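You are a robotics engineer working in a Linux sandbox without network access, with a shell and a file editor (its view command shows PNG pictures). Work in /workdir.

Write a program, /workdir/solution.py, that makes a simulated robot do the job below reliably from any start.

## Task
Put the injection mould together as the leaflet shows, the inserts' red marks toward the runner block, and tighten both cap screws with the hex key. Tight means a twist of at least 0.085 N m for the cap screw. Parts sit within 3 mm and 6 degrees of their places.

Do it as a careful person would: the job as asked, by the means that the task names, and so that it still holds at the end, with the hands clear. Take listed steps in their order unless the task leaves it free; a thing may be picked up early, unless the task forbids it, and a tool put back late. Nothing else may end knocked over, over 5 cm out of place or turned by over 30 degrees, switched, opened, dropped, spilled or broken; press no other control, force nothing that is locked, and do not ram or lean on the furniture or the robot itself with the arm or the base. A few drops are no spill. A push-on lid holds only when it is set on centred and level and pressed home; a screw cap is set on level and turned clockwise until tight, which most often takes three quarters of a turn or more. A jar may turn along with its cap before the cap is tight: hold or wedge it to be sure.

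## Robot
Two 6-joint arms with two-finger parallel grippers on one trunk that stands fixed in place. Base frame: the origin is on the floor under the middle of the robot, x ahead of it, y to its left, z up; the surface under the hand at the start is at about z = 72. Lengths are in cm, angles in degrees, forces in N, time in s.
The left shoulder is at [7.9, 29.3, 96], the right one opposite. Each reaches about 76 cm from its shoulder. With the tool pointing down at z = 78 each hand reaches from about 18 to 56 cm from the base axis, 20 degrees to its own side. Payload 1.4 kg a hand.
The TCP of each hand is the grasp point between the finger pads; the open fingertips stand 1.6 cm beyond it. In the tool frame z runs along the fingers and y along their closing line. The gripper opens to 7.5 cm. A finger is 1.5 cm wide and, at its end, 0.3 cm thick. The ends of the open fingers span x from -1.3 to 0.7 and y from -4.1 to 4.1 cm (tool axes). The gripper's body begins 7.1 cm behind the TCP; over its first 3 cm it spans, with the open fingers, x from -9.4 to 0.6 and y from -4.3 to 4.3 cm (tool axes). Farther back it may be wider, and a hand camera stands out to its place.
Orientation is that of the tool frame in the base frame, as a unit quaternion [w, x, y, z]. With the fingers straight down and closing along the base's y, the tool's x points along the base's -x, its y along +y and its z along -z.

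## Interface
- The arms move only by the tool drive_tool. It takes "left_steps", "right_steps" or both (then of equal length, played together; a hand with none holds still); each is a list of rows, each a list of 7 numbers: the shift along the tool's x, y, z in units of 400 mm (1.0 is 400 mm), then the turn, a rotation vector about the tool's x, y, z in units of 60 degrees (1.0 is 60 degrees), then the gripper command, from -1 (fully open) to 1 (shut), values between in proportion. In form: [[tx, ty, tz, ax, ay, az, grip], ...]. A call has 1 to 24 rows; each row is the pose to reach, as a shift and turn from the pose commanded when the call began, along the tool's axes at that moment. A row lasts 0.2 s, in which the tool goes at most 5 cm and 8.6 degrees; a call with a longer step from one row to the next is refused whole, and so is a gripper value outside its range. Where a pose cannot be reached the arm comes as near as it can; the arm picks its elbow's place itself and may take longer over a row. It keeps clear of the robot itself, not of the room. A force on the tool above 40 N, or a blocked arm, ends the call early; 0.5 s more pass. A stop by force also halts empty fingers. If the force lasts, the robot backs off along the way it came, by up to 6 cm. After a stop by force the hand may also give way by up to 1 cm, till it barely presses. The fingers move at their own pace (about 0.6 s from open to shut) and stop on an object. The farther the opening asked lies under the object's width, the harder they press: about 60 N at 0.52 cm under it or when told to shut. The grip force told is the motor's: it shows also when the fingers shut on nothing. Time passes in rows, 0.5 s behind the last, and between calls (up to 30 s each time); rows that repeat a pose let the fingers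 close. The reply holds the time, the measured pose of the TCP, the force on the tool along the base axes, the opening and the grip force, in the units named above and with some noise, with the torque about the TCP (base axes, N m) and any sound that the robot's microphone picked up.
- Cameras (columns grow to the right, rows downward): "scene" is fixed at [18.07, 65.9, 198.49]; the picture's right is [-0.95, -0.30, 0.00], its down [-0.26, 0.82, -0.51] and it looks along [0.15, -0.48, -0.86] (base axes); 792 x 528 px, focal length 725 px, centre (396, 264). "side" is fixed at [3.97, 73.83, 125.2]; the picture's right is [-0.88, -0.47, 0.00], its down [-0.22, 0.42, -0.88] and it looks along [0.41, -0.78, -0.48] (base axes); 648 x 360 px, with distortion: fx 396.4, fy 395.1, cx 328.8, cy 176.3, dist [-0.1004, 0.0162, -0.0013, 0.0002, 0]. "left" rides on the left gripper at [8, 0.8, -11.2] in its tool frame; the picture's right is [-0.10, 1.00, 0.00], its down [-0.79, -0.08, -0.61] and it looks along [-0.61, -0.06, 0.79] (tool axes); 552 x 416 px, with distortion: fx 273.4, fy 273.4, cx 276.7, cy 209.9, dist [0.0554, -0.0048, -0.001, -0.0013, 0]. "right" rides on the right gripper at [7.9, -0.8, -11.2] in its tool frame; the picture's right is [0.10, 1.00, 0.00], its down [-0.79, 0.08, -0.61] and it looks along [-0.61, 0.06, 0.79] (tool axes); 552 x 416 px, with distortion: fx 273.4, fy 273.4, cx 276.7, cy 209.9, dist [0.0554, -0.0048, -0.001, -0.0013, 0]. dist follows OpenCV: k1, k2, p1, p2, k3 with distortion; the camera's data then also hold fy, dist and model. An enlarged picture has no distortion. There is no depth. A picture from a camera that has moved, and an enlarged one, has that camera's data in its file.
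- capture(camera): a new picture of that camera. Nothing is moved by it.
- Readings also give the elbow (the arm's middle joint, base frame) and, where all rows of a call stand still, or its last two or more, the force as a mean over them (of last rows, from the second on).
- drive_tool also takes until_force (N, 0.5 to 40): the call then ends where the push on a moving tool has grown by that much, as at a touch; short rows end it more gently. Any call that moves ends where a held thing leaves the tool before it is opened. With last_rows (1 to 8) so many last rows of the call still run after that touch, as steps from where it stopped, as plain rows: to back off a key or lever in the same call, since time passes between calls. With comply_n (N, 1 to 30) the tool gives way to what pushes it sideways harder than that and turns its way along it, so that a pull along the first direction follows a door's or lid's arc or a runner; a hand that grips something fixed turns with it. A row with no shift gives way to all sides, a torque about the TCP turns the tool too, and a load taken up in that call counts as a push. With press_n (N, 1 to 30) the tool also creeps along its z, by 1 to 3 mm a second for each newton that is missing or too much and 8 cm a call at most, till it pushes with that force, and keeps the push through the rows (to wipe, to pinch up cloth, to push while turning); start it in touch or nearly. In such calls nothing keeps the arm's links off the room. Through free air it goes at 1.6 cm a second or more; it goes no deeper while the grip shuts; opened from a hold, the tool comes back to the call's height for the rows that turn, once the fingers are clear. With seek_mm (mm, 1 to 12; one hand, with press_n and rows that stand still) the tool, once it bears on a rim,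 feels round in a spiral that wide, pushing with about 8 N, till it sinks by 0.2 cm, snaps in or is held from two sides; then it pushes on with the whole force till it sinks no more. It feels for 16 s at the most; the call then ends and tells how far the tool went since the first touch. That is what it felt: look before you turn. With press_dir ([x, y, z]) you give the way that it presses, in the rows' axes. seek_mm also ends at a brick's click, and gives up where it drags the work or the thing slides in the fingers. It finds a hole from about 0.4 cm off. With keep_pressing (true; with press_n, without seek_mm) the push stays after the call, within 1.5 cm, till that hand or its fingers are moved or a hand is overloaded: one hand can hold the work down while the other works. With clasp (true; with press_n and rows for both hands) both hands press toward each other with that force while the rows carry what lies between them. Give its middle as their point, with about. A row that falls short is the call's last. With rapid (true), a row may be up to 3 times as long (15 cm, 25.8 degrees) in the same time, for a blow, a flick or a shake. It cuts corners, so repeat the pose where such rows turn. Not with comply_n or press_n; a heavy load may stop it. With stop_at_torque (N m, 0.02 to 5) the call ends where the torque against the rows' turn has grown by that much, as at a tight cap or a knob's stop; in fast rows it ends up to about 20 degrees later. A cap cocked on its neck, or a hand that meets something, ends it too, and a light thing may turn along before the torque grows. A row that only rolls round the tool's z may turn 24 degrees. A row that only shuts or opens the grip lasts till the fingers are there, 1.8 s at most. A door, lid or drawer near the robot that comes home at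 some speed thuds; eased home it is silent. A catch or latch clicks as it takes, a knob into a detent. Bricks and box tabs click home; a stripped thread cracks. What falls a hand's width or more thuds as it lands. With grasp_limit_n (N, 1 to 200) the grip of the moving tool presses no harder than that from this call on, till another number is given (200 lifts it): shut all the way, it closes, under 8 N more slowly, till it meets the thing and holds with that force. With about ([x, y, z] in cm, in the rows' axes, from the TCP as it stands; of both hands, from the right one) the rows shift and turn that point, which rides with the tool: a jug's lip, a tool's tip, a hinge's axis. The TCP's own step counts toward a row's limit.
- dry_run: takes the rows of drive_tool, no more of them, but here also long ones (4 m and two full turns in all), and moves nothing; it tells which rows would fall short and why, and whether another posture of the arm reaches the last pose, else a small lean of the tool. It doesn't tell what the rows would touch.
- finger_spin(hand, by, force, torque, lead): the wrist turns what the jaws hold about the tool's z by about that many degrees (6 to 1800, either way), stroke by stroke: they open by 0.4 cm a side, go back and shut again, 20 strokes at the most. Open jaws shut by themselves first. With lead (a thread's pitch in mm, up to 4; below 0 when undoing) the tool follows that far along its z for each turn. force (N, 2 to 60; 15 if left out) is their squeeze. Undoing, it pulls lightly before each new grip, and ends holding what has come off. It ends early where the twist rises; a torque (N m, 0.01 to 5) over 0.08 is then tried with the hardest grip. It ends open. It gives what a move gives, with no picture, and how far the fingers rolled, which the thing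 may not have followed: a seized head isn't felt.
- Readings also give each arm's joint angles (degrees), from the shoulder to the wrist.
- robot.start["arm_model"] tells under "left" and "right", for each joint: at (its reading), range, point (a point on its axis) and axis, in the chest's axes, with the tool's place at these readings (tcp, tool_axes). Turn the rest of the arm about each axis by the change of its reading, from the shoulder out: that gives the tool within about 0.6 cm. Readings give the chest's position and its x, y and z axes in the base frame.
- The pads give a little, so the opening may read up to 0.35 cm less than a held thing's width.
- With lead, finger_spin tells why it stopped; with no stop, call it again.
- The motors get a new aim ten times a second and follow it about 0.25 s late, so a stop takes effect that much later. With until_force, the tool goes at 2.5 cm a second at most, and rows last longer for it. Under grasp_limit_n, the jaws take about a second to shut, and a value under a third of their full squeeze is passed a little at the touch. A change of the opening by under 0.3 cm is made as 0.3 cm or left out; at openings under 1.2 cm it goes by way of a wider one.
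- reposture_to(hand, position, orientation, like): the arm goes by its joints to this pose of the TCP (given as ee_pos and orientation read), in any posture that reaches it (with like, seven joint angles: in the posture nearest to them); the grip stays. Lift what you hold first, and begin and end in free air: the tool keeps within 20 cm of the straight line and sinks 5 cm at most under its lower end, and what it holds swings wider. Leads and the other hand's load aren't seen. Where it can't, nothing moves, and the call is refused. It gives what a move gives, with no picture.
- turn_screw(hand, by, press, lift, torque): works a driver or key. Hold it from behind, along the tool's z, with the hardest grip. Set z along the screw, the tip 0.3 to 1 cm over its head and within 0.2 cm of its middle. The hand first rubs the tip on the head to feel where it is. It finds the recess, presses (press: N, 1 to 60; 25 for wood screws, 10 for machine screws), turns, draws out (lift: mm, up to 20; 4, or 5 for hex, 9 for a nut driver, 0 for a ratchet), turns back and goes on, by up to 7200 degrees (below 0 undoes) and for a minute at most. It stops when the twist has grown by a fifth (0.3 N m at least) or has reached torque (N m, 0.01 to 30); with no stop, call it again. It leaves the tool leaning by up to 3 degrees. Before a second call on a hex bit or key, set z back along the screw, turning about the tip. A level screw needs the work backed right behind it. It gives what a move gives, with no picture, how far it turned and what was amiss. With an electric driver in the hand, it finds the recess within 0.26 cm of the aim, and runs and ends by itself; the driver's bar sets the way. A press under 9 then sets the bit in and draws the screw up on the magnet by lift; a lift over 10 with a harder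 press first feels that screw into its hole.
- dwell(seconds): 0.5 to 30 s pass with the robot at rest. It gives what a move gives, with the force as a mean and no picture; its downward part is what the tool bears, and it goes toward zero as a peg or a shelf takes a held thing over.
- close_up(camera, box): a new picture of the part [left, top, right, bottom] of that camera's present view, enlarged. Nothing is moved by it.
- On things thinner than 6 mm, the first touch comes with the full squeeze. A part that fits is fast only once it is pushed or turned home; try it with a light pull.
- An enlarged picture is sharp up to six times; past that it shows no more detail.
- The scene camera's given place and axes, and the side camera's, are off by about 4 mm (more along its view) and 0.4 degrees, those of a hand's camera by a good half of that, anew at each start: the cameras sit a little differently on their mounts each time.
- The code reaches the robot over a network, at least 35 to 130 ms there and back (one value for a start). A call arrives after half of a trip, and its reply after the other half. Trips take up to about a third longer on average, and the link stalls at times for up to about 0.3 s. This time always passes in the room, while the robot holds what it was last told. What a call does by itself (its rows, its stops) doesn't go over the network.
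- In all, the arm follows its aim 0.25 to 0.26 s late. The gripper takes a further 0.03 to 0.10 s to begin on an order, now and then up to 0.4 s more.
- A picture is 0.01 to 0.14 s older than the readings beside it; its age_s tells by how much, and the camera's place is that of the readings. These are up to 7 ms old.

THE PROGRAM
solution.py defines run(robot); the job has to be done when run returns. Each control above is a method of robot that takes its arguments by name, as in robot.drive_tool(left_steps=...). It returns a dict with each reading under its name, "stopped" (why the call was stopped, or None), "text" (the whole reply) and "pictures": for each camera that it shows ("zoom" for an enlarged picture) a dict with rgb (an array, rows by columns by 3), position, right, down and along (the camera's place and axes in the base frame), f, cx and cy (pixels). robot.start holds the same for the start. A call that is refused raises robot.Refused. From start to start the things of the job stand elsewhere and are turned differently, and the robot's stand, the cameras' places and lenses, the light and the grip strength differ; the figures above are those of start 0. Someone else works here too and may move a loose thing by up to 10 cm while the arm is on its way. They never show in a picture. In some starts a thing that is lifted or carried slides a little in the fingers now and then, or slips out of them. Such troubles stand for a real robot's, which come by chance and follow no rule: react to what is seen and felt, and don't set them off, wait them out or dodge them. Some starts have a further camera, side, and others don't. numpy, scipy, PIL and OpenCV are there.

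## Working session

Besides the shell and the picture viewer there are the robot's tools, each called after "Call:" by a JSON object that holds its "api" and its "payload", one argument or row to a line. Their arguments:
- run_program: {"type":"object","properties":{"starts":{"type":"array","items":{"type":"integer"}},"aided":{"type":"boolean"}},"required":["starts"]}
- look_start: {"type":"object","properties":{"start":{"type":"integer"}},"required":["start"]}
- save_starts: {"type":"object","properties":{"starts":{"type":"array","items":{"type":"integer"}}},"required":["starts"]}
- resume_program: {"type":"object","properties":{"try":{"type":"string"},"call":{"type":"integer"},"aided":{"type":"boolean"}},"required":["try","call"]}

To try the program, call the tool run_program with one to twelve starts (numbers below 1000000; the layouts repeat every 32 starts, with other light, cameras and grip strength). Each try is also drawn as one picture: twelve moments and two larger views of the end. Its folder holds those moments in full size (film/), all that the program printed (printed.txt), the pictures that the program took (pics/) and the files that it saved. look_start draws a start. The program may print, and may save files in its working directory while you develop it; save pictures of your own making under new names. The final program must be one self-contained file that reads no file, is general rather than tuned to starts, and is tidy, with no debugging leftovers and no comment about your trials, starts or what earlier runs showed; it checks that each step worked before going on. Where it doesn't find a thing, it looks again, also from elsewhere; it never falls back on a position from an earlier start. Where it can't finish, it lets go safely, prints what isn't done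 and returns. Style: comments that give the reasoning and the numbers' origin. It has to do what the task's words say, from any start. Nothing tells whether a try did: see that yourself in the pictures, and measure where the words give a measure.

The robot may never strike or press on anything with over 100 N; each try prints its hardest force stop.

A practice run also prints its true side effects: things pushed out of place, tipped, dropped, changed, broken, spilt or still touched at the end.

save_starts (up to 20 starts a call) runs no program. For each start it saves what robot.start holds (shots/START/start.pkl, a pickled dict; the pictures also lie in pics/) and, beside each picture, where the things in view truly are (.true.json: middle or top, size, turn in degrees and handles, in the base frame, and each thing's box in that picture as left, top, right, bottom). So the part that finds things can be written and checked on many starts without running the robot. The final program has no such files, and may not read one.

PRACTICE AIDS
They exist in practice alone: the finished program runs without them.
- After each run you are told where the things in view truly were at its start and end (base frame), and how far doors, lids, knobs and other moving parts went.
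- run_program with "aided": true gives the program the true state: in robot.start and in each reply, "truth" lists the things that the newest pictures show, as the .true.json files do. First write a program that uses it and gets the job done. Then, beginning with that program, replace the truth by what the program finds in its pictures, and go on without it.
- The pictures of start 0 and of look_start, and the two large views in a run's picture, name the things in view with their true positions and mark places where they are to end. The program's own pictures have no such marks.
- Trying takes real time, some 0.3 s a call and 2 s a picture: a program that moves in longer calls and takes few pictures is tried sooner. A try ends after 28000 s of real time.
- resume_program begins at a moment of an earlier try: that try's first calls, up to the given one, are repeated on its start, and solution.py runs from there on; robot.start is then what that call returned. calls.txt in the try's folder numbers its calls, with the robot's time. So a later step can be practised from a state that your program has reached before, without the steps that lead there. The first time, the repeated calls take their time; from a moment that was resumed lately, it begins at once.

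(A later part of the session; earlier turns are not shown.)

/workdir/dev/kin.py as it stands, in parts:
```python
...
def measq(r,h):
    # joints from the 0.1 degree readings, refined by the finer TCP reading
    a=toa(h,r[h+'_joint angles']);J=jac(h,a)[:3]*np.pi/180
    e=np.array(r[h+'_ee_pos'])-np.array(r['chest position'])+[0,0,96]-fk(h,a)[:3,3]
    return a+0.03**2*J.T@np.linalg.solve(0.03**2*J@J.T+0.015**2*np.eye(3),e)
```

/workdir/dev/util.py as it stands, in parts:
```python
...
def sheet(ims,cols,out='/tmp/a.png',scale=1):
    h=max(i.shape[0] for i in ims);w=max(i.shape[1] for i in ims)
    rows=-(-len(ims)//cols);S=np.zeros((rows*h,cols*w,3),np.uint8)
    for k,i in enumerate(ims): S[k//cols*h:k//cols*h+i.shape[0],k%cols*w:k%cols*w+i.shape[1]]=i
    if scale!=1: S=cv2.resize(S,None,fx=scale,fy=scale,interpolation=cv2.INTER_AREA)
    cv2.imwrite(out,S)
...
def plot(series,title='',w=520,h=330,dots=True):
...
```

```bash
cd /workdir && cat src/45_room.py src/47_plan.py src/50_bench.py; cat dev/lib.py dev/util.py dev/rec.py dev/t_plan.py; cat solution.py; cat p
```

```text
# ---------------------------------------------------------------- keeping clear

# What stands round the station, in its frame and a little enlarged: the trolley's tray
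# that overhangs the table, the leaflet on its stand, and the wall.
FURNITURE = [box((7, 90), (50.5, 110), (33, 42)), box((10, 90), (58, 110), (-5, 42)),
             Solid([(x, y, z) for y in (-27, 25) for x, z in ((22.5, -1), (35.5, 27), (50, 27), (50, -1))]),
             box(span(90), (-90, -64), (-5, 90))]
# The beam that carries the arms, and the mast on it, in the base frame.
TRUNK = [box((-7, 17), span(43), (80, 86)), box((-7, 6), span(6), (86, 170))]
# Balls that cover the arm: the link, the place on it, and the radius.
ARM_BALLS = ([(1, (0, 0, z), 4.5) for z in (19, 26.4)] + [(2, (x, 0, 6), 3.8) for x in (4, 9, 14, 19)]
             + [(3, (0, 0, 0), 4.2), (3, (6, 0, -WRIST_DROP), 3.8), (4, (0, 0, 0), 3.5), (5, (0, 0, -4), 3.3)])


@functools.lru_cache(None)
def hand_points(opening, side):
    """Points on the hand, each with the room that it needs: more far from the fingertips,
    since an error in the hand's lean shows there."""
    rim = np.array([(0.6, -6.1, 2.9), (0.6, -3.5, 1.75), (0.6, -1.13, 0.77), (0.6, 1.6, 0.3), (-0.5, 1.6, 0.3), (-1.4, 0.7, 0.45),
                    (-3.05, -1.7, 0.9), (-5.1, -3.5, 1.2), (-7, -4.5, 1.2), (-9.4, -5.1, 1.0)])
    rim = np.r_[rim, (rim[1:] + rim[:-1]) / 2]
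    points = [(x, way * (opening / 2 + t), z) for x, z, thickness in rim for t in (0, thickness) for way in (-1, 1)]
    points += itertools.product((-9.4, -6, -2.5, 0.6), (-5, -2.5, 0, 2.5, 5), (-7,))
    points += itertools.product((-9.4, 0.6), (-5, 5), (-10,))
    points = np.array(points)
    room = 0.04 * np.linalg.norm(points - (0, 0, 1.6), axis=1)
    camera = [(8.3, 0.8 * side, -11.5, 1.9), (5, 0.5 * side, -11.5, 0.9)]
    return np.r_[np.c_[points, room], camera]


def arm_balls(arm, q):
    frames = links(arm.side, q + arm.offsets)
    return np.array([[*at(arm.base, at(frames[link], place)), radius] for link, place, radius in ARM_BALLS])


class Surroundings:
    """All that one arm, with what it holds, has to keep clear of."""

    def __init__(self, bench, arm, ignore=None):
        self.arm = arm
        other = bench.other(arm)
        parts = [p for p in bench.parts if p.T is not None and p is not ignore and p is not arm.held]
        self.ground = Crowd([(s, np.eye(4)) for s in bench.mat.shape.solids])
        self.things = Crowd([(s, b.T) for b in [bench.racks, bench.bolster] + parts for s in b.shape.solids]
                            + [(s, np.eye(4)) for s in FURNITURE] + [(s, arm.base) for s in TRUNK])
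        self.small = np.concatenate([p.points() for p in parts] + [at(bench.racks.T, bench.racks.shape.edges[::12, :3])])
        hand = at(other.tool(), [(-4.4, 0, -7), (0, 0, -1), (8, 0, -11)])
        self.balls = np.r_[arm_balls(other, other.q), np.c_[hand, (7, 5, 3)]]

    def room(self, q, opening, load=True):
        """How far (cm) the arm at these readings is from the ground, and from all else."""
        arm, opening = self.arm, round(opening, 1)
        T, hand = arm.tool(q), hand_points(opening, arm.side)
        balls = np.r_[np.c_[at(T, hand[:, :3]), hand[:, 3]], arm_balls(arm, q) + (0, 0, 0, 0.5)]
        if load and arm.held is not None:
            balls = np.r_[balls, np.pad(at(T @ arm.grasp, arm.held.kind.points), ((0, 0), (0, 1)))]
        centres, radii = balls[:, :3], balls[:, 3]
        near = at(inv(T), self.small[np.linalg.norm(self.small - T[:3, 3], axis=1) < 14])
        room = [(self.things.clearance(centres) - radii).min(),
                (np.linalg.norm(centres[::3, None] - self.balls[:, :3], axis=2) - radii[::3, None] - self.balls[:, 3]).min() - 3]
        room += [s.clearance(near).min() for s in hand_shape(opening).solids if len(near)]
        return (self.ground.clearance(centres) - radii).min(), min(room)

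    def passable(self, a, b, margin=1.6):
        """Whether the straight way between two sets of joint angles is free. The margin covers the
        lag and play of a moving arm; where an end is tighter, the way may not be tighter still."""
        n = int(np.abs((b - a) * (1, 1, 0.8, 0.5, 0.4, 0.25)).sum() / 2) + 2
        way = np.linspace(a, b, n + 1)
        for k in sorted(range(1, n), key=lambda k: -(k & -k)):      # coarse to fine
            if min(self.room(way[k], self.arm.opening)) < min(margin, 0.3 * min(k, n - k)):
                return False
        return True

    def route(self, goal):
        """Joint angles to pass through on the way to the goal, or None."""
        arm = self.arm
        if self.passable(arm.q, goal):
            return [goal]
        ways = [[arm.joints(shift(0, 0, rise) @ arm.tool(q)) for q in (arm.q, goal)] for rise in (3, 6, 10, 15)]
        chance = np.random.default_rng(0)
        for size in np.linspace(0.3, 2, 150):
            # Drawing the upper arm back both lifts the hand and brings it in.
            change = size * chance.normal((0, -12, 3, 0, 0, 0), (6, 10, 10, 12, 6, 12))
            ways.append([arm.q + change, goal + change] if chance.random() < 0.6 else [(arm.q + goal) / 2 + 1.5 * change])
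        for way in ways:
            way = [q for q in way if leeway(q) > 0 and min(self.room(q, arm.opening)) > 1.6]
            if way and all(self.passable(a, b) for a, b in zip([arm.q] + way, way + [goal])):
                return way + [goal]
        return None
# ---------------------------------------------------------------- which hand, which grasp, and where to change it

HOVER = 3.5        # the hand comes down and goes up over this height, straight
CARRY_COST = 6     # of one more picking up and setting down, against the costs below


class Move:
    """One carry: the part's pose at either end is turned so that the grasp fits it as it is."""

    def __init__(self, arm, grasp, begin, end, opening, last):
        self.arm, self.grasp, self.begin, self.end, self.opening, self.last = arm, grasp, begin, end, opening, last


def pose_costs(arm, T):
    """Favours an upright hand with level jaws, and joints well inside their ranges."""
    lean = np.arccos(np.clip(-T[..., 2, 2], -1, 1)) / RAD
    sideways = np.arcsin(np.clip(T[..., 2, 1], -1, 1)) / RAD
    q = arm.joints(T)
    spare = np.minimum(leeway(q), leeway(arm.joints(shift(0, 0, HOVER) @ T)))
    cost = (lean / 35) ** 2 + (sideways / 14) ** 2 + 3 * np.clip(1 - spare / 14, 0, 1) ** 2 + 0.3 * (np.nan_to_num(q[..., 5]) / 90) ** 2
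    return np.where((spare > 2) & (lean < 62) & (np.abs(sideways) < 24), cost, NEVER)


def hand_room(around, T, width):
    """The widest useful opening for taking or leaving a part at this tool pose, and the cost of being cramped."""
    heights = [around.arm.joints(shift(0, 0, rise) @ T) for rise in (0, HOVER / 2, HOVER)]
    best = (NEVER, None)
    for spare, cost in ((1.8, 0), (1.2, 0.5), (0.7, 1.5)):
        opening = min(width + spare, 7.5)
        ground, room = np.min([around.room(q, opening, load=False) for q in heights], 0)
        if ground > -0.15 and room > 0.02:
            best = min(best, (cost + 4 * max(0.0, 1 - room / 0.5), opening), key=lambda b: b[0])
            if room > 0.5:
                break
    return best


def free_spots(bench, part, count=4):
    """Places on the mat for laying a part down: clear of all else, and handy for the arms."""
    things = Crowd([(s, b.T) for b in [bench.racks, bench.bolster] + [p for p in bench.parts if p.T is not None and p is not part]
                    for s in b.shape.solids])
    grid = np.array([(x, y, 0.3) for x in np.arange(-13, 14) for y in np.arange(-39, 40)])
    edge = np.minimum(np.minimum(grid[:, 0] - MAT_X[0], MAT_X[1] - grid[:, 0]), MAT_Y[1] - np.abs(grid[:, 1]))
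    room = np.minimum(things.clearance(grid), edge + 1) - min(part.kind.radius, 4)
    ahead = at(inv(bench.arms[0].base), grid)
    far = np.max([np.hypot(ahead[:, 0] - 6, ahead[:, 1] - 30 * side) for side in (1, -1)], 0)
    score = np.minimum(room, 4.5) - 0.25 * np.maximum(far - 46, 0) - 0.5 * np.maximum(29 - ahead[:, 0], 0)
    score[room < 1] = -NEVER
    spots = []
    while len(spots) < count and score.max() > -NEVER:
        spots.append(grid[score.argmax()] * (1, 1, 0))
        score[np.linalg.norm(grid - spots[-1], axis=1) < 7] = -NEVER
    return spots


def plan_moves(bench, part, goal, shunned=()):
    """The cheapest carries, four at most, that take the part to the goal; None if there are none.
    Reach is tested for all poses at once, room only for those that a plan would use."""
    kind = part.kind
    stops = [part.T, goal]
    for spot, rest in itertools.product(free_spots(bench, part), kind.rests):
        any_way = kind.round and abs(rest[2, 2]) > 0.9
        stops += [shift(spot) @ S @ rest for S in about_axis(1 if any_way else 12)]
    ways = list(itertools.product(bench.arms, kind.grasps))
    poses = np.array(stops)[:, None] @ kind.turns                    # stop, turn
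    cost = np.stack([pose_costs(arm, poses @ grasp.G) + grasp.cost / 2 for arm, grasp in ways], 1)
    cost[1] += np.array([grasp.mould for _, grasp in ways])[:, None]
    cost[1, :, poses[1, :, 2, 2] * goal[2, 2] < 0] = NEVER
    for k, (arm, grasp) in enumerate(ways):
        cost[0, k] += 3 * list(shunned).count((arm, grasp))
    around = {arm: Surroundings(bench, arm, ignore=part) for arm in bench.arms}
    for surroundings in around.values():
        surroundings.balls = surroundings.balls[:1] + (0, 0, 100, 0)    # the other arm will make way
    openings = {}
    for _ in range(1500):
        best = cost.min(2)                                           # stop, way
        reached, came = np.r_[0, np.full(len(stops) - 1, np.inf)], {}
        for _ in range(4):
            leaving = reached[:, None] + best
            arriving = leaving.min(0) + best + CARRY_COST
            for stop in np.flatnonzero(arriving.min(1) < reached - 1e-6):
                way = arriving[stop].argmin()
                came[stop] = (leaving[:, way].argmin(), way)
            reached = np.minimum(reached, arriving.min(1))
        if reached[1] >= NEVER:
            return None
        chain, stop = [], 1
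        while stop:
            before, way = came[stop]
            chain.insert(0, [(s, way, cost[s, way].argmin()) for s in (before, stop)])
            stop = before
        untested = [key for ends in chain for key in ends if key not in openings]
        if not untested:
            return [Move(*ways[a[1]], poses[a[0], a[2]], poses[b[0], b[2]], (openings[a], openings[b]), b[0] == 1) for a, b in chain]
        for key in untested:
            arm, grasp = ways[key[1]]
            cramped, openings[key] = hand_room(around[arm], poses[key[0], key[2]] @ grasp.G, grasp.width)
            cost[key] += cramped
    return None
# ---------------------------------------------------------------- the bench

class Setback(Exception):
    """A step didn't work out; it can be tried again from what is then seen."""


class Bench:
    def __init__(self, robot):
        self.robot = robot
        self.arms = [Arm(robot, "left"), Arm(robot, "right")]
        self.mat, self.racks, self.bolster = (Body(s(), np.eye(4)) for s in (mat_shape, racks_shape, bolster_shape))
        self.fixtures = [self.mat, self.racks, self.bolster]
        self.parts = []

    def other(self, arm):
        return self.arms[arm is self.arms[0]]

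    def lying_about(self, *but):
        held = [arm.held for arm in self.arms]
        return [p for p in self.parts if p.T is not None and p not in held and p not in but]

    # ---- moving

    def travel(self, arm, q):
        way = Surroundings(self, arm).route(q) if leeway(q) > 0 else None
        if way is None:
            raise Setback(f"no free way for the {arm.name} arm")
        path = [arm.q]
        for corner in way:
            # Rows of about 3 cm or 7 degrees; a rest at each corner keeps the lagging arm from cutting it.
            n = int(np.abs((corner - path[-1]) / (4, 4, 5, 6, 6, 7)).max()) + 1
            ease = np.linspace(0, 1, n + 3)[1:]
            path += list(path[-1] + np.outer(ease - 0.1 * np.sin(2 * np.pi * ease), corner - path[-1]))
        if not arm.follow(path[1:]):
            raise Setback(f"the {arm.name} arm was stopped: {arm.reply['stopped']}")

    def go(self, arm, T):
        self.park(self.other(arm))
        self.travel(arm, arm.joints(T))

    def park(self, arm):
        """Drawn in at its own side, the hand 15 cm over the table."""
        q = np.array([25.0 * arm.side, -5, 115, 65, 0, 0])
        if np.abs(arm.q - q).max() > 5:
            self.travel(arm, q)

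    # ---- seeing

    def measure_mount(self, arm):
        """The camera sits some millimetres off its given place; the fingertips show where."""
        arm.set_grip(3.2)
        fingers = Body(hand_shape(round(arm.opening, 2)), np.eye(4))
        view = arm.picture(at(arm.tool(), [(0.6, -2.4, 1.6), (0.6, 2.4, 1.6), (0.6, 0, -2.5)]), 0.6)
        view.T, view.hiders = arm.mount, []
        found = align(view, [fingers], spread(0.25, 0.25, 0.35, 0.2, 0.2, 0.2), [], camera=True)[1] > 0.7
        if found:
            arm.mount = view.T
        return found

    def look(self, arm, points=None, border=1.0):
        """Takes a picture, and sets the arm's pose right by what it shows of the station."""
        covariance, H = arm.camera_doubt()
        view = arm.picture(points, border)
        if arm.held is not None:
            view.hiders.append(Body(arm.held.shape, inv(arm.mount) @ arm.grasp, margin=0.15))
        marks = self.fixtures + [p for p in self.lying_about() if p.fitted and not p.kind.round]
        good, share, information = align(view, marks, covariance, self.lying_about(*marks), camera=True)
        view.located = good > 20 and share > 0.45
        if view.located:
            arm.correct(view.T, information, covariance, H)
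        view.T = arm.camera()
        return view

    def track(self, view, part, doubt):
        """Sets a part's pose right from a picture. False, and no change, if it isn't about there."""
        before = part.T
        good, share, information = align(view, [part], doubt, self.fixtures + self.lying_about(part))
        if good < 12 or share < 0.5:
            part.T = before
            return False
        part.doubt = np.linalg.inv(np.linalg.inv(doubt) + information / 2)
        return True

    def measure_grasp(self, arm, view, doubt):
        """Sets the held part's pose in the hand right. Doubt is in the tool's axes, about the pads."""
        part = arm.held
        part.T, view.hiders = arm.tool() @ arm.grasp, view.hiders[:1]
        found = self.track(view, part, carried(doubt, inv(arm.grasp) @ shift(0, 0, 1.1)))
        arm.grasp = inv(arm.tool()) @ part.T
        return found
# dev: load the source parts as one module
import glob,sys,pickle,json,time
sys.path.insert(0,'/workdir/dev')
for _f in sorted(glob.glob('/workdir/src/*.py')):
    exec(compile(open(_f).read(),_f,'exec'),globals())
from util import sheet,plot,origin,truth,start
np.set_printoptions(precision=2,suppress=True,linewidth=170)
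def draw(view,outlines=None,k=1,gamma=0.8):
    im=(255*(view.rgb[:,:,::-1]/255.)**gamma).astype(np.uint8).copy()
    if k!=1: im=cv2.resize(im,None,fx=k,fy=k,interpolation=cv2.INTER_CUBIC)
    for o in (outlines if outlines is not None else getattr(view,'outlines',[])):
        o.locate();good=getattr(o,'good',np.ones(len(o.uv),bool))
        for p,g in zip(o.uv,good): cv2.circle(im,tuple(np.round(((p+.5)*k-.5)*16).astype(int)),14,(0,255,255) if g else (0,0,255),-1,cv2.LINE_AA,4)
    return im
def rectify(view,T,z,x,y,res=60):
    xs=np.arange(x[0],x[1],1/res);ys=np.arange(y[0],y[1],1/res)
    P=np.stack(np.meshgrid(xs,ys),-1).reshape(-1,2);P=np.c_[P,np.full(len(P),z)]
    uv=view.project(at(T,P)).reshape(len(ys),len(xs),2).astype(np.float32)
    im=cv2.remap(view.rgb[:,:,::-1].copy(),uv[...,0],uv[...,1],cv2.INTER_CUBIC)
    for a in range(int(np.ceil(x[0])),int(x[1])+1):
        for b in range(int(np.ceil(y[0])),int(y[1])+1):
            p=(int(round((a-x[0])*res)),int(round((b-y[0])*res)));cv2.drawMarker(im,p,(0,0,255) if a and b else (255,0,0),cv2.MARKER_CROSS,5)
    return im
import json,glob,pickle,numpy as np,cv2
def start(i): return pickle.load(open(f'/workdir/shots/{i}/start.pkl','rb'))
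def truth(i):
    seen={}
    for f in glob.glob(f'/workdir/shots/{i}/pics/*.true.json'):
        for t in json.load(open(f))['things']: seen[(t['name'],tuple(t['centre']))]=t
    return list(seen.values())
def origin(i):
    b=[t for t in truth(i) if t['name']=='brass sprue pin'][0]['centre']
    return np.array([b[0]-2.0,b[1]-25.1,0])   # nominal bolster centre
def Kof(p): return np.array([[p['f'],0,p['cx']],[0,p.get('fy',p['f']),p['cy']],[0,0,1.]])
def Rof(p): return np.array([p['right'],p['down'],p['along']],float)
def ray(p,uv):
    n=cv2.undistortPoints(np.float64(uv).reshape(-1,1,2),Kof(p),np.array(p.get('dist',[0.]*5),float)).reshape(-1,2)
    d=np.c_[n,np.ones(len(n))]@Rof(p); return d/np.linalg.norm(d,axis=1)[:,None]
def proj(p,X):
    c=(np.atleast_2d(X)-np.array(p['position']))@Rof(p).T
    return cv2.projectPoints(c,np.zeros(3),np.zeros(3),Kof(p),np.array(p.get('dist',[0.]*5),float))[0].reshape(-1,2)
def tri(rays):
    A=np.zeros((3,3));b=np.zeros(3)
    for o,d in rays:
        M=np.eye(3)-np.outer(d,d);A+=M;b+=M@o
    x=np.linalg.solve(A,b)
    return x,[round(float(np.linalg.norm(np.cross(x-o,d))),2) for o,d in rays]
def loadpic(path):
    p=json.load(open(path.replace('.png','.json'))); p['rgb']=cv2.imread(path)[:,:,::-1]; return p
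def sheet(ims,cols,out='/tmp/a.png',scale=1):
    h=max(i.shape[0] for i in ims);w=max(i.shape[1] for i in ims)
    rows=-(-len(ims)//cols);S=np.zeros((rows*h,cols*w,3),np.uint8)
    for k,i in enumerate(ims): S[k//cols*h:k//cols*h+i.shape[0],k%cols*w:k%cols*w+i.shape[1]]=i
    if scale!=1: S=cv2.resize(S,None,fx=scale,fy=scale,interpolation=cv2.INTER_AREA)
    cv2.imwrite(out,S)
COL=[(200,0,0),(0,0,220),(0,150,0),(0,140,255),(160,0,160),(120,120,0),(0,0,0),(128,128,128)]
def plot(series,title='',w=520,h=330,dots=True):
    im=np.full((h,w,3),255,np.uint8)
    X=np.concatenate([np.asarray(s[0],float) for s in series]);Y=np.concatenate([np.asarray(s[1],float) for s in series])
    x0,x1,y0,y1=X.min(),X.max()+1e-9,Y.min(),Y.max()+1e-9
    f=lambda x,y:(int(45+(x-x0)/(x1-x0)*(w-55)),int(h-22-(y-y0)/(y1-y0)*(h-42)))
    def ticks(a,b):
        s=10**np.floor(np.log10((b-a)/3));s*=[m for m in(1,2,5,10) if (b-a)/(s*m)<8][0];return np.arange(np.ceil(a/s)*s,b,s)
    for t in ticks(x0,x1): cv2.line(im,f(t,y0),f(t,y1),(225,)*3);cv2.putText(im,'%g'%round(t,4),(f(t,y0)[0]-8,h-6),0,0.38,(0,0,0))
    for t in ticks(y0,y1): cv2.line(im,f(x0,t),f(x1,t),(225,)*3);cv2.putText(im,'%g'%round(t,4),(2,f(x0,t)[1]+4),0,0.38,(0,0,0))
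    for k,s in enumerate(series):
        P=[f(x,y) for x,y in zip(s[0],s[1])]
        if len(s)<3: cv2.polylines(im,[np.array(P)],False,COL[k%8],1,cv2.LINE_AA)
        if dots: [cv2.circle(im,p,2,COL[k%8],-1) for p in P]
    cv2.putText(im,title,(50,13),0,0.45,(0,0,0));return im
# dev: helpers for experiments on the robot
from lib import *
import os
def truth_origin(robot):
    b=[t for t in robot.start['truth'] if t['name']=='brass sprue pin'][0]['centre'];return np.array([b[0]-2,b[1]-25.1,72.8])
_n=[0]
def snap(view,tag,extra=()):
    os.makedirs('dbg',exist_ok=True);_n[0]+=1
    im=draw(view,list(getattr(view,'outlines',[]))+list(extra));cv2.putText(im,f'{_n[0]} {tag}',(4,410),0,.45,(0,255,0),1,cv2.LINE_AA)
    cv2.imwrite(f'dbg/{_n[0]:04d}_{tag.split()[0]}.jpg',im)
def travel(arm,T,lift=0):
    q=arm.joints(T);assert leeway(q)>0,q
    return arm.follow(np.linspace(arm.q,q,int(np.abs(q-arm.q).max()/4)+2)[1:])
def begin(robot):
    b=Bench(robot);O=truth_origin(robot)
    for a in b.arms: a.base=shift(-O)
    for a in b.arms: travel(a,shift(-O)@pose(rot(-20*a.side*Z)@DOWN,(27,30*a.side,94)));print('mount',b.measure_mount(a),twist(a.mount))
    return b,O
from lib import *
class R:
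    def __init__(s,i): s.start=start(i)
KINDS={k.name:k for k in(BRASS,CORE,PILLAR,RUNNER,INSERT,PLATE,SCREW,BUSH,RING)}
def truth_parts(tr,O):
    out=[]
    for t in tr:
        if t['name'] not in KINDS: continue
        k=KINDS[t['name']];Rm=rot(t['yaw']*Z)
        if k is PLATE: Rm=Rm@rot(90*Z)
        if t['tilt']>45: Rm=Rm@rot(90*Y)
        c=np.array(t['centre'])-O
        out.append(Part(k,pose(Rm,c)@shift(-k.middle)))
    return out
if __name__=='__main__':
  for i in (0,1,9,15,18,21,23,26):
    b=Bench(R(i));O=origin(i)+[0,0,72.8]
    for a in b.arms: a.base=shift(-O)
    b.parts=truth_parts(truth(i),O);get=lambda k:[p for p in b.parts if p.kind is k]
    steps=[(get(BRASS)[0],shift(0,0,.4)),(get(RUNNER)[0],pose(rot(90*Z),(0,0,1.6)))]+[(p,pose(rot(90*s*Z),(0,3.6*s,1.6))) for p,s in zip(get(INSERT),(-1,1))]+[(p,shift(*h,2.8)) for p,h in zip(get(CORE),CORE_HOLES)]+[(p,shift(*h,.4)) for p,h in zip(get(PILLAR),PILLAR_HOLES)]+[(get(PLATE)[0],shift(0,0,4))]+[(p,shift(*h,3.8)) for p,h in zip(get(SCREW),SCREW_HOLES)]+[(get(BUSH)[0],shift(0,0,4)),(get(RING)[0],shift(0,0,5.4))]
    s=f'{i} {O[:2]} ';t=time.time()
    for p,g in steps:
        m=plan_moves(b,p,g);s+=p.kind.name.split()[0]+':'+('NONE' if m is None else '>'.join(x.arm.name[0]+str(round(angle_between(-Z,x.grasp.G[:3,2]))) for x in m))+' ';p.T=g
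    print(s,round(time.time()-t,1))
import sys; sys.path.insert(0,'/workdir/dev')
from rec import *
def run(robot):
    b,O=begin(robot);rng=np.random.default_rng(1);log=[]
    a=b.arms[1]
    orig=a.jerk
    def jerk(change,rest=0.):
        q=a.q;r=orig(change,rest);log.append(('jerk',q,change,*r));return r
    a.jerk=jerk
    for i in range(14):
        yaw=rng.uniform(-50,90);T=pose(rot(yaw*Z)@DOWN,(rng.uniform(-3,3),rng.uniform(-9,9),7.))
        if leeway(a.joints(shift(0,0,3)@T))<2: continue
        travel(a,shift(0,0,3)@T);v=b.look(a);snap(v,'wide')
        e0=a.tool()[:3,3]-T[:3,3]-[0,0,3]
        a.follow(a.line(T,[.25,.5,1.][i%3]));e1=twist(inv(T)@a.tool());log.append(('line',a.joints(T),a.q))
        n=len(log);t=a.reply['time'];ok=a.settle(T,within=.02);e2=twist(inv(T)@a.tool())
        pts=at(a.tool(),[(0,0,5.5)]);p0=a.tool()@shift(0,0,4);v=b.look(a,pts,4);d=twist(inv(p0)@a.tool()@shift(0,0,4));snap(v,'zoom')
        print(i,e0,'line',e1[:3],'settle',ok,len(log)-n,e2[:3].round(3),'vis',d)
        if i%3==0:
          for k in range(5):
            T2=a.tool()@shift(*rng.uniform(-.2,.2,3));n=len(log);ok=a.settle(T2,within=.02);p0=a.tool()@shift(0,0,4);v=b.look(a,pts,4);d=twist(inv(p0)@a.tool()@shift(0,0,4))
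            print('     small',ok,len(log)-n,'vis mm',d[:3]*10,d[3:])
    print(a.floor,a.offsets,twist(a.base))
    pickle.dump(log,open('log.pkl','wb'))
#!/bin/bash
# run a dev script with the dev folder importable
export PYTHONPATH=/workdir/dev:$PYTHONPATH
exec python3 "$@"
```

View /workdir/start0/pics/000_scene.png

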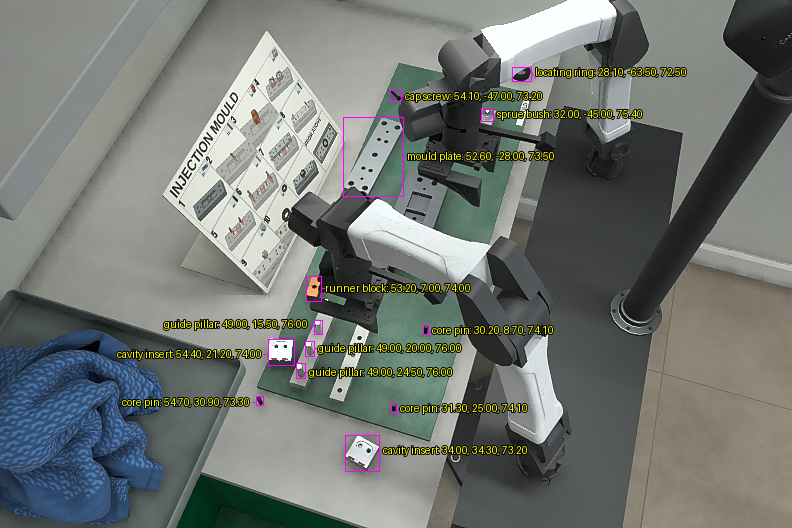

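```bash
cd /workdir && ls runs; for d in runs/00[3-7]*; do echo == $d; ls $d | head -20 | tr '\n' ' '; wc -l $d/printed.txt; done; cat dev/exp.py; cat dev/m1.py dev/m2.py
```

```text
003_start7
004_start7
005_start2
006_start20
006_start7
007_start20
007_start7
008_start7
009_start10
009_start20
010_start0
010_start10
== runs/003_start7
pics == runs/004_start7
base.png calls.txt film film.png leaf_0.png leaf_1.png leaf_2.png leaf_3.png leaf_4.png leaf_5.png leaf_6.png leaf_7.png leaf_8.png leaf_all.png pics printed.txt racks.png solution.py 15 runs/004_start7/printed.txt
== runs/005_start2
calls.txt film film.png log.pkl pics printed.txt solution.py 207 runs/005_start2/printed.txt
== runs/006_start20
calls.txt film film.png log.pkl pics printed.txt solution.py 0 runs/006_start20/printed.txt
== runs/006_start7
calls.txt film film.png log.pkl pics printed.txt solution.py 0 runs/006_start7/printed.txt
== runs/007_start20
calls.txt film film.png log.pkl pics printed.txt solution.py 1 runs/007_start20/printed.txt
== runs/007_start7
calls.txt film film.png pics printed.txt solution.py 16 runs/007_start7/printed.txt
from kin import *
import pickle
LO=np.array([-148,-88,2,-88,-88,-118.]);HI=np.array([148,118,175,88,88,118.])
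def ok(q,m=3): return q is not None and np.all(q>LO+m) and np.all(q<HI-m)
CAM={h:pose(np.array([[-0.1*s,0.995,0],[-0.79,-0.08*s,-0.61],[-0.61,-0.06*s,0.79]]).T,(7.95,0.8*s,-11.2)) for h,s in SIDE.items()}
class X:
    def __init__(s,robot):
        s.R=robot;s.r=robot.start;s.T={};s.g={h:-1 for h in SIDE};s.log=[]
        for h in SIDE:
            s.T[h]=meas(s.r,h)
            s.r=robot.reposture_to(hand=h,position=s.T[h][:3,3].tolist(),orientation=R2q(s.T[h][:3,:3]))
    def play(s,h,Ts,**kw):
        for i in range(0,len(Ts),24):
            c=Ts[i:i+24];s.r=s.R.drive_tool(**{h+'_steps':[row(s.T[h],T,s.g[h]) for T in c]},**kw);s.T[h]=c[-1]
            if s.r['stopped']:
                print('STOP',s.r['stopped']);s.T[h]=meas(s.r,h);return False
        return True
    def go(s,h,T,hold=1):
        q1=ik(h,T)
        if not ok(q1): print('unreachable',h,T[:3,3],q1);return False
        q0=ik(h,s.T[h]);n=1
        while True:
            Ts=[fk(h,q0+(q1-q0)*i/n) for i in range(n+1)]
            if all(np.linalg.norm(a[:3,3]-b[:3,3])<4 and Rot.from_matrix(a[:3,:3].T@b[:3,:3]).magnitude()<np.radians(8) for a,b in zip(Ts,Ts[1:])):break
            n+=1
        return s.play(h,Ts[1:]+[Ts[-1]]*hold)
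    def pic(s,tag,cam,box=None):
        r=s.R.capture(camera=cam) if box is None else s.R.close_up(camera=cam,box=[int(b) for b in box])
        p=list(r['pictures'].values())[0];s.log.append((tag,cam,p,s.r));return p
    def save(s): pickle.dump(s.log,open('log.pkl','wb'))
def view(h,target,dist,tilt,yaw):
    """tool pose whose camera looks at target from dist, the aim 12 degrees off the optical axis, clear of the fingers"""
    R=Rz(yaw)@Ry(tilt)@DOWN
    d=R@np.array([-np.sin(np.radians(22)),-0.04*SIDE[h],np.cos(np.radians(22))])
    return pose(R,np.array(target)-dist*d-R@CAM[h][:3,3])
from lib import *
ims=[]
for s in (10,20):
    log=pickle.load(open(f'/workdir/runs/009_start{s}/log.pkl','rb'))
    O=origin(s)
    for l in [l for l in log if l[0]=='bolsterz'][:2]:
        v=View(l[2]);b=Body(Shape().block((-11.5,11.5),(-4.5,4.5),(0,2.8)),pose(rot(90*Z),O+[0,0,72.8]))
        for sx in(-1,1):
            for sy in (-1,1): b.shape.rim(0.7,2.8,(9*sx,1.7*sy))
        T0=v.T
        d,sc=best_shift(v,[Outline(v,b,[])],60);v.T=v.T@turn(np.array([d[1],-d[0],0])/v.f[0]/RAD)
        b.shape=Shape().block((-11.5,11.5),(-4.5,4.5),(0,2.8))
        fit(v,[b],weights(1,1,1,3,3,3),reach=14);print(d,sc,b.match,twist(inv(T0)@v.T))
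        ims.append(rectify(v,b.T,2.8,(-12,12),(-5,5),38))
sheet(ims,2)
from par import *
ims=[]
def bol(P):
    s=Shape().block((-11.5,11.5),(-4.5,4.5),(0,2.8),solid=False)
    for sx in(-1,1):
        for sy in (-1,1): s.rim(P['rp'],2.8,(P['px']*sx,P['py']*sy))
        s.rim(P['rs'],2.8,(P['sx']*sx,0)).rectangle(sorted((sx*P['a'],sx*P['b'])),(-P['w'],P['w']),2.8,1)
    s.rectangle((-P['c'],P['c']),(-P['w'],P['w']),2.8,1).rim(P['rb'],P['fl'])
    return s
L=logs('009','bolsterz')
P,Ts=parfit([l[1] for l in L],[pose(rot(90*Z),origin(l[0])+[0,0,72.8]) for l in L],bol,dict(rp=.62,px=9,py=1.6,rs=.3,sx=7,a=1.47,b=5.72,w=2.12,c=1.12,rb=.42,fl=1.6))
ims.append(draw(L[0][1]))
def pl(P):
    s=Shape().block((-10.5,10.5),(-2.8,2.8),(0,1.4))
    for sx in(-1,1):
        for sy in (-1,1): s.rim(P['rp'],1.4,(P['px']*sx,P['py']*sy)).rim(P['rc'],1.4,(P['cx']*sx,P['cy']*sy))
        s.rim(P['rs'],1.4,(P['sx']*sx,0))
    return s.rim(P['rb'],1.4)
L=logs('009','platez')
P,Ts=parfit([l[1] for l in L],[tpose(l[0],'mould plate') for l in L],pl,dict(rp=.65,px=9,py=1.6,rs=.33,sx=7,rc=.48,cx=4.4,cy=.8,rb=.6),first=80)
ims.append(draw(L[1][1]))
sheet(ims,2)
ims=[]
for n,k in(('cavity insert',4.2),('runner block',2.2)):
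  for s,v,l in logs('009',n+'z'):
    b=Body(Shape().block((-k/2,k/2),(-2.1,2.1),(0,2.4),True),tpose(s,n),weights(2,2,2,4,4,4))
    d,sc=best_shift(v,[Outline(v,b,[])],160);b.T=shift(v.T[:3,:2]@d/v.scale(b.T[:3,3]))@b.T
    fit(v,[b],reach=20);print(n,b.match);ims.append(rectify(v,b.T,2.4,(-2.5,2.5),(-2.5,2.5),80))
sheet(ims,4,'/tmp/b.png')wc: runs/003_start7/printed.txt: No such file or directory
```

```bash
cd /workdir && cat runs/005_start2/solution.py; sed -n 1,70p runs/005_start2/printed.txt | cut -c1-170; cat runs/006_start7/solution.py; cat runs/008_start7/solution.py
```

```text
import numpy as np, cv2, time, pickle, os, sys
from scipy.spatial.transform import Rotation as Rot
def q2R(q): return Rot.from_quat([q[1],q[2],q[3],q[0]]).as_matrix()
def R2q(R):
    q=Rot.from_matrix(R).as_quat(); return [float(q[3]),float(q[0]),float(q[1]),float(q[2])]
DOWN=np.diag([-1.,1,-1])
def Rz(a): return Rot.from_euler('z',a,degrees=True).as_matrix()
def run(robot):
    print(os.getcwd(), os.cpu_count(), os.path.exists('/workdir/shots'), sys.version)
    log=[]
    def call(name,**k):
        t=time.time()
        try:
            r=getattr(robot,name)(**k)
        except robot.Refused as e:
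            print('REFUSED',name,e); return None
        print('##',name,round(time.time()-t,2),list(r.get('pictures',{})), r.get('time'))
        log.append((name,k,r))
        return r
    r=call('drive_tool',left_steps=[[0,0,0,0,0,0,-1]]*2); print(r['text'])
    r=call('dry_run',left_steps=[[0,0,0,0,0,0,-1]]); print(r['text'])
    r=call('dry_run',left_steps=[[-2,0,0,0,0,0,-1]]); print(r['text'])
    r=call('reposture_to',hand='right',position=[42,-42,84],orientation=R2q(DOWN)); print(r['text'])
    r=call('capture',camera='right'); print(r['text'], r.keys())
    r=call('close_up',camera='right',box=[138,104,414,312]); print(r['text'], r.keys())
    r=call('reposture_to',hand='right',position=[50,-42,84],orientation=R2q(DOWN)); print(r['text'])
    r=call('capture',camera='right')
    r=call('close_up',camera='right',box=[138,54,414,262])
    r=call('reposture_to',hand='right',position=[50,-14.5,88],orientation=R2q(DOWN)); print(r['text'])
    r=call('capture',camera='right')
    r=call('close_up',camera='right',box=[138,54,414,262])
    r=call('reposture_to',hand='left',position=[45,12.7,83],orientation=R2q(DOWN)); print(r['text'])
    r=call('capture',camera='left')
    r=call('close_up',camera='left',box=[138,54,414,262])
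    r=call('capture',camera='scene')
    r=call('close_up',camera='scene',box=[110,430,242,518])
    # small steps: how the arm answers
    for ax in range(3):
        for s in [1]*6+[-1]*8:
            row=[0,0,0,0,0,0,-1]; row[ax]=s*1.0/400
            r=call('drive_tool',right_steps=[row]); print(ax,s,r['right_ee_pos'],r['right_joint angles'],r['right_force'])
    pickle.dump(log,open('log.pkl','wb'))
/workdir/runs/005_start2 2 True 3.13.15 (main, Aug  5 2026, 12:25:43) [GCC 15.3.0]
## drive_tool 0.5 [] 1.0
time: 1.0
left_ee_pos: [25.99, 46.57, 100.18]
left_orientation: [-0.01, -0.007, 1.0, 0.002]
left_force: [0.5, -1.0, -0.4]
left_mean force: [-0.05, 0.15, -0.38]
left_ft_torque: [0.01, -0.03, 0.05]
left_opening: 7.51
left_grip_force: 0.1
left_joint angles: [-33.9, 5.9, 0.0, 93.6, 81.3, 90.7, -33.0]
left_elbow: [9.91, 32.6, 122.3]
right_ee_pos: [30.92, -11.65, 98.52]
right_orientation: [-0.003, -0.008, 1.0, 0.011]
right_force: [-0.1, -0.2, 0.8]
right_mean force: [-0.23, 0.05, -0.16]
right_ft_torque: [0.04, 0.01, 0.02]
right_opening: 7.51
right_grip_force: 0.1
right_joint angles: [31.5, 15.9, 0.0, 85.3, 78.4, 88.7, 30.6]
right_elbow: [13.89, -25.2, 121.42]
left joints allow a turn about the tool's z of: [80.0, -160.0]
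chest position: [-0.0, 0.01, 96.0]
chest axes: [[1.0, 0.0, 0.0], [0.0, 1.0, 0.0], [0.0, 0.0, 1.0]]
## dry_run 0.07 [] None
every row is in reach
## dry_run 0.16 [] None
left hand would fall short: row 1 (row 1: joint 4 at its end (1 is at the shoulder); short by 69.2 cm and 0.0 degrees; no clear posture reaches the last pose from here)
## reposture_to 0.56 [] 2.4
time: 2.4
left_ee_pos: [26.0, 46.56, 100.18]
left_orientation: [-0.01, -0.007, 1.0, 0.002]
left_force: [0.3, -0.3, -0.1]
left_ft_torque: [-0.02, 0.01, 0.0]
left_opening: 7.51
left_grip_force: 0.1
left_joint angles: [-33.9, 5.9, 0.0, 93.6, 81.3, 90.7, -33.0]
left_elbow: [9.91, 32.6, 122.3]
right_ee_pos: [40.81, -41.93, 84.26]
right_orientation: [-0.014, 0.028, 0.999, 0.007]
right_force: [-5.3, 1.0, 0.0]
right_ft_torque: [0.06, 0.07, -0.02]
right_opening: 7.51
right_grip_force: 0.1
right_joint angles: [-17.4, 37.7, 0.0, 86.4, 57.7, 89.7, -14.2]
right_elbow: [23.3, -35.39, 116.91]
chest position: [-0.0, 0.01, 96.0]
chest axes: [[1.0, -0.0001, 0.0], [0.0001, 1.0, 0.0], [0.0, 0.0, 1.0]]
## capture 1.09 ['right'] None
taken dict_keys(['stopped', 'text', 'taken', 'pictures'])
## close_up 0.48 ['zoom'] None
2.02 times; it has an f, cx and cy of its own dict_keys(['stopped', 'text', '2.02 times; it has an f, cx and cy of its own', 'pictures'])
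## reposture_to 0.75 [] 3.7
time: 3.7
left_ee_pos: [25.99, 46.57, 100.18]
left_orientation: [-0.01, -0.007, 1.0, 0.002]
left_force: [-0.2, 0.7, -0.7]
left_ft_torque: [0.03, -0.02, -0.01]
left_opening: 7.51
left_grip_force: 0.1
left_joint angles: [-33.9, 5.9, 0.0, 93.6, 81.3, 90.7, -33.0]
left_elbow: [9.91, 32.6, 122.3]
right_ee_pos: [50.47, -42.2, 84.51]
right_orientation: [0.019, -0.005, 1.0, -0.002]
right_force: [-10.6, 2.6, -0.2]
right_ft_torque: [0.01, -0.1, 0.06]
right_opening: 7.51
right_grip_force: 0.1
right_joint angles: [-14.1, 57.5, 0.0, 49.7, 70.6, 89.7, -14.7]
right_elbow: [29.5, -35.91, 110.21]
import sys; sys.path.insert(0,'/workdir/dev')
from kin import *
import pickle
np.set_printoptions(precision=2,suppress=True,linewidth=150)
def run(robot):
    H=('left','right');log=[]
    T={'left':pose(DOWN,(30,15,86)),'right':pose(DOWN,(44,-20,84))}
    for h in H:
        r=robot.reposture_to(hand=h,position=T[h][:3,3].tolist(),orientation=R2q(DOWN))
    r=robot.dwell(seconds=2)
    q0={h:ik(h,T[h]) for h in H}
    for j in range(6):
        d=0
        for s in [1]*12+[-1]*24+[1]*12:
            d+=s*0.25
            k={}
            qc={}
            for h in H:
                q=q0[h].copy();q[j]+=d;qc[h]=q;Tn=fk(h,q);k[h+'_steps']=[row(T[h],Tn,-1)];T[h]=Tn
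            r=robot.drive_tool(**k)
            log.append((j,d,qc,r))
            if r['stopped']: print(r['text'])
    pickle.dump(log,open('log.pkl','wb'))
import sys; sys.path.insert(0,'/workdir/dev')
from kin import *
import pickle
np.set_printoptions(precision=2,suppress=True,linewidth=150)
B=np.array([0.5,1.6,1.0,1.4,1.2,1.0])
def run(robot):
    H=('left','right');log=[]
    rng=np.random.default_rng(0)
    T={'left':pose(DOWN,(30,15,86)),'right':pose(DOWN,(44,-20,84))}
    for h in H:
        r=robot.reposture_to(hand=h,position=T[h][:3,3].tolist(),orientation=R2q(DOWN))
    r=robot.dwell(seconds=2)
    q0={h:ik(h,T[h]) for h in H}
    def play(tag,path,**kw):
        k={}
        for h in H:
            k[h+'_steps']=[row(T[h],fk(h,q),-1) for q in path[h]];T[h]=fk(h,path[h][-1])
        
        try: r=robot.drive_tool(**k,**kw)
        except robot.Refused: r=robot.drive_tool(**k,rapid=True);print('rapid',tag)
        log.append((tag,path,r))
        if r['stopped']: print(r['text'])
        return r
    s=np.array([1,1,-1,1,1,1.])
    mode=int(round(robot.start['right_ee_pos'][0]*100))%2
    print('mode',mode)
    if mode==1:
      for N in (2,4,10):
        for rep in range(10):
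            w=rng.normal(0,0.5,6)
            r=play(('A',N),{h:[q0[h]+w]+[q0[h]-s*(B+1.5)]*2+[q0[h]-s*(B+1.5)+s*(2*B+1.5)*(i+1)/N for i in range(N)] for h in H})
      for N in (6,10,16):
        for rep in range(10):
            w=rng.normal(0,0.5,6)
            r=play(('C',N),{h:[q0[h]+w+(-1)**i*s*B*(2.2-1.6*i/(N-1)) for i in range(N)]+[q0[h]+w] for h in H})
      for N in (4,8,11):
        for rep in range(10):
            w=rng.normal(0,0.5,6)
            r=play(('D',N),{h:[q0[h]+w+(-1)**(i//2)*s*B*(1.8-1.0*(i//2)/(N-1)) for i in range(2*N)]+[q0[h]+w] for h in H})
    else:
      for n in (1,2):
        for rep in range(60):
            q={h:measq(r,h) for h in H}
            sg={h:np.where(rng.random(6)<0.5+0.3*np.clip(q0[h]-q[h],-1,1),1,-1) for h in H}
            a={h:sg[h]*(B*0.7+rng.random(6)*(1.8 if n==1 else 1.3)) for h in H}
            r=play(('B',n,q,a),{h:[q[h]+a[h]]*n+[q[h]] for h in H})
    pickle.dump(log,open('log.pkl','wb'))
```

```bash
cd /workdir && cat > /tmp/h.py <<'E'
from lib import *
import kin
log=pickle.load(open('/workdir/runs/006_start7/log.pkl','rb')) if False else pickle.load(open('/workdir/runs/006_start20/log.pkl','rb'))
ims=[]
for j in range(6):
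    S=[]
    for h in ('left','right'):
        L=[l for l in log if l[0]==j]
        S.append(([l[1] for l in L],[kin.measq(l[3],h)[j]-(l[2][h][j]-l[1]) for l in L]))
    ims.append(plot(S,f'joint {j}',w=420,h=300))
sheet(ims,3)
E
./p /tmp/h.py
```

```text
(no output)
```

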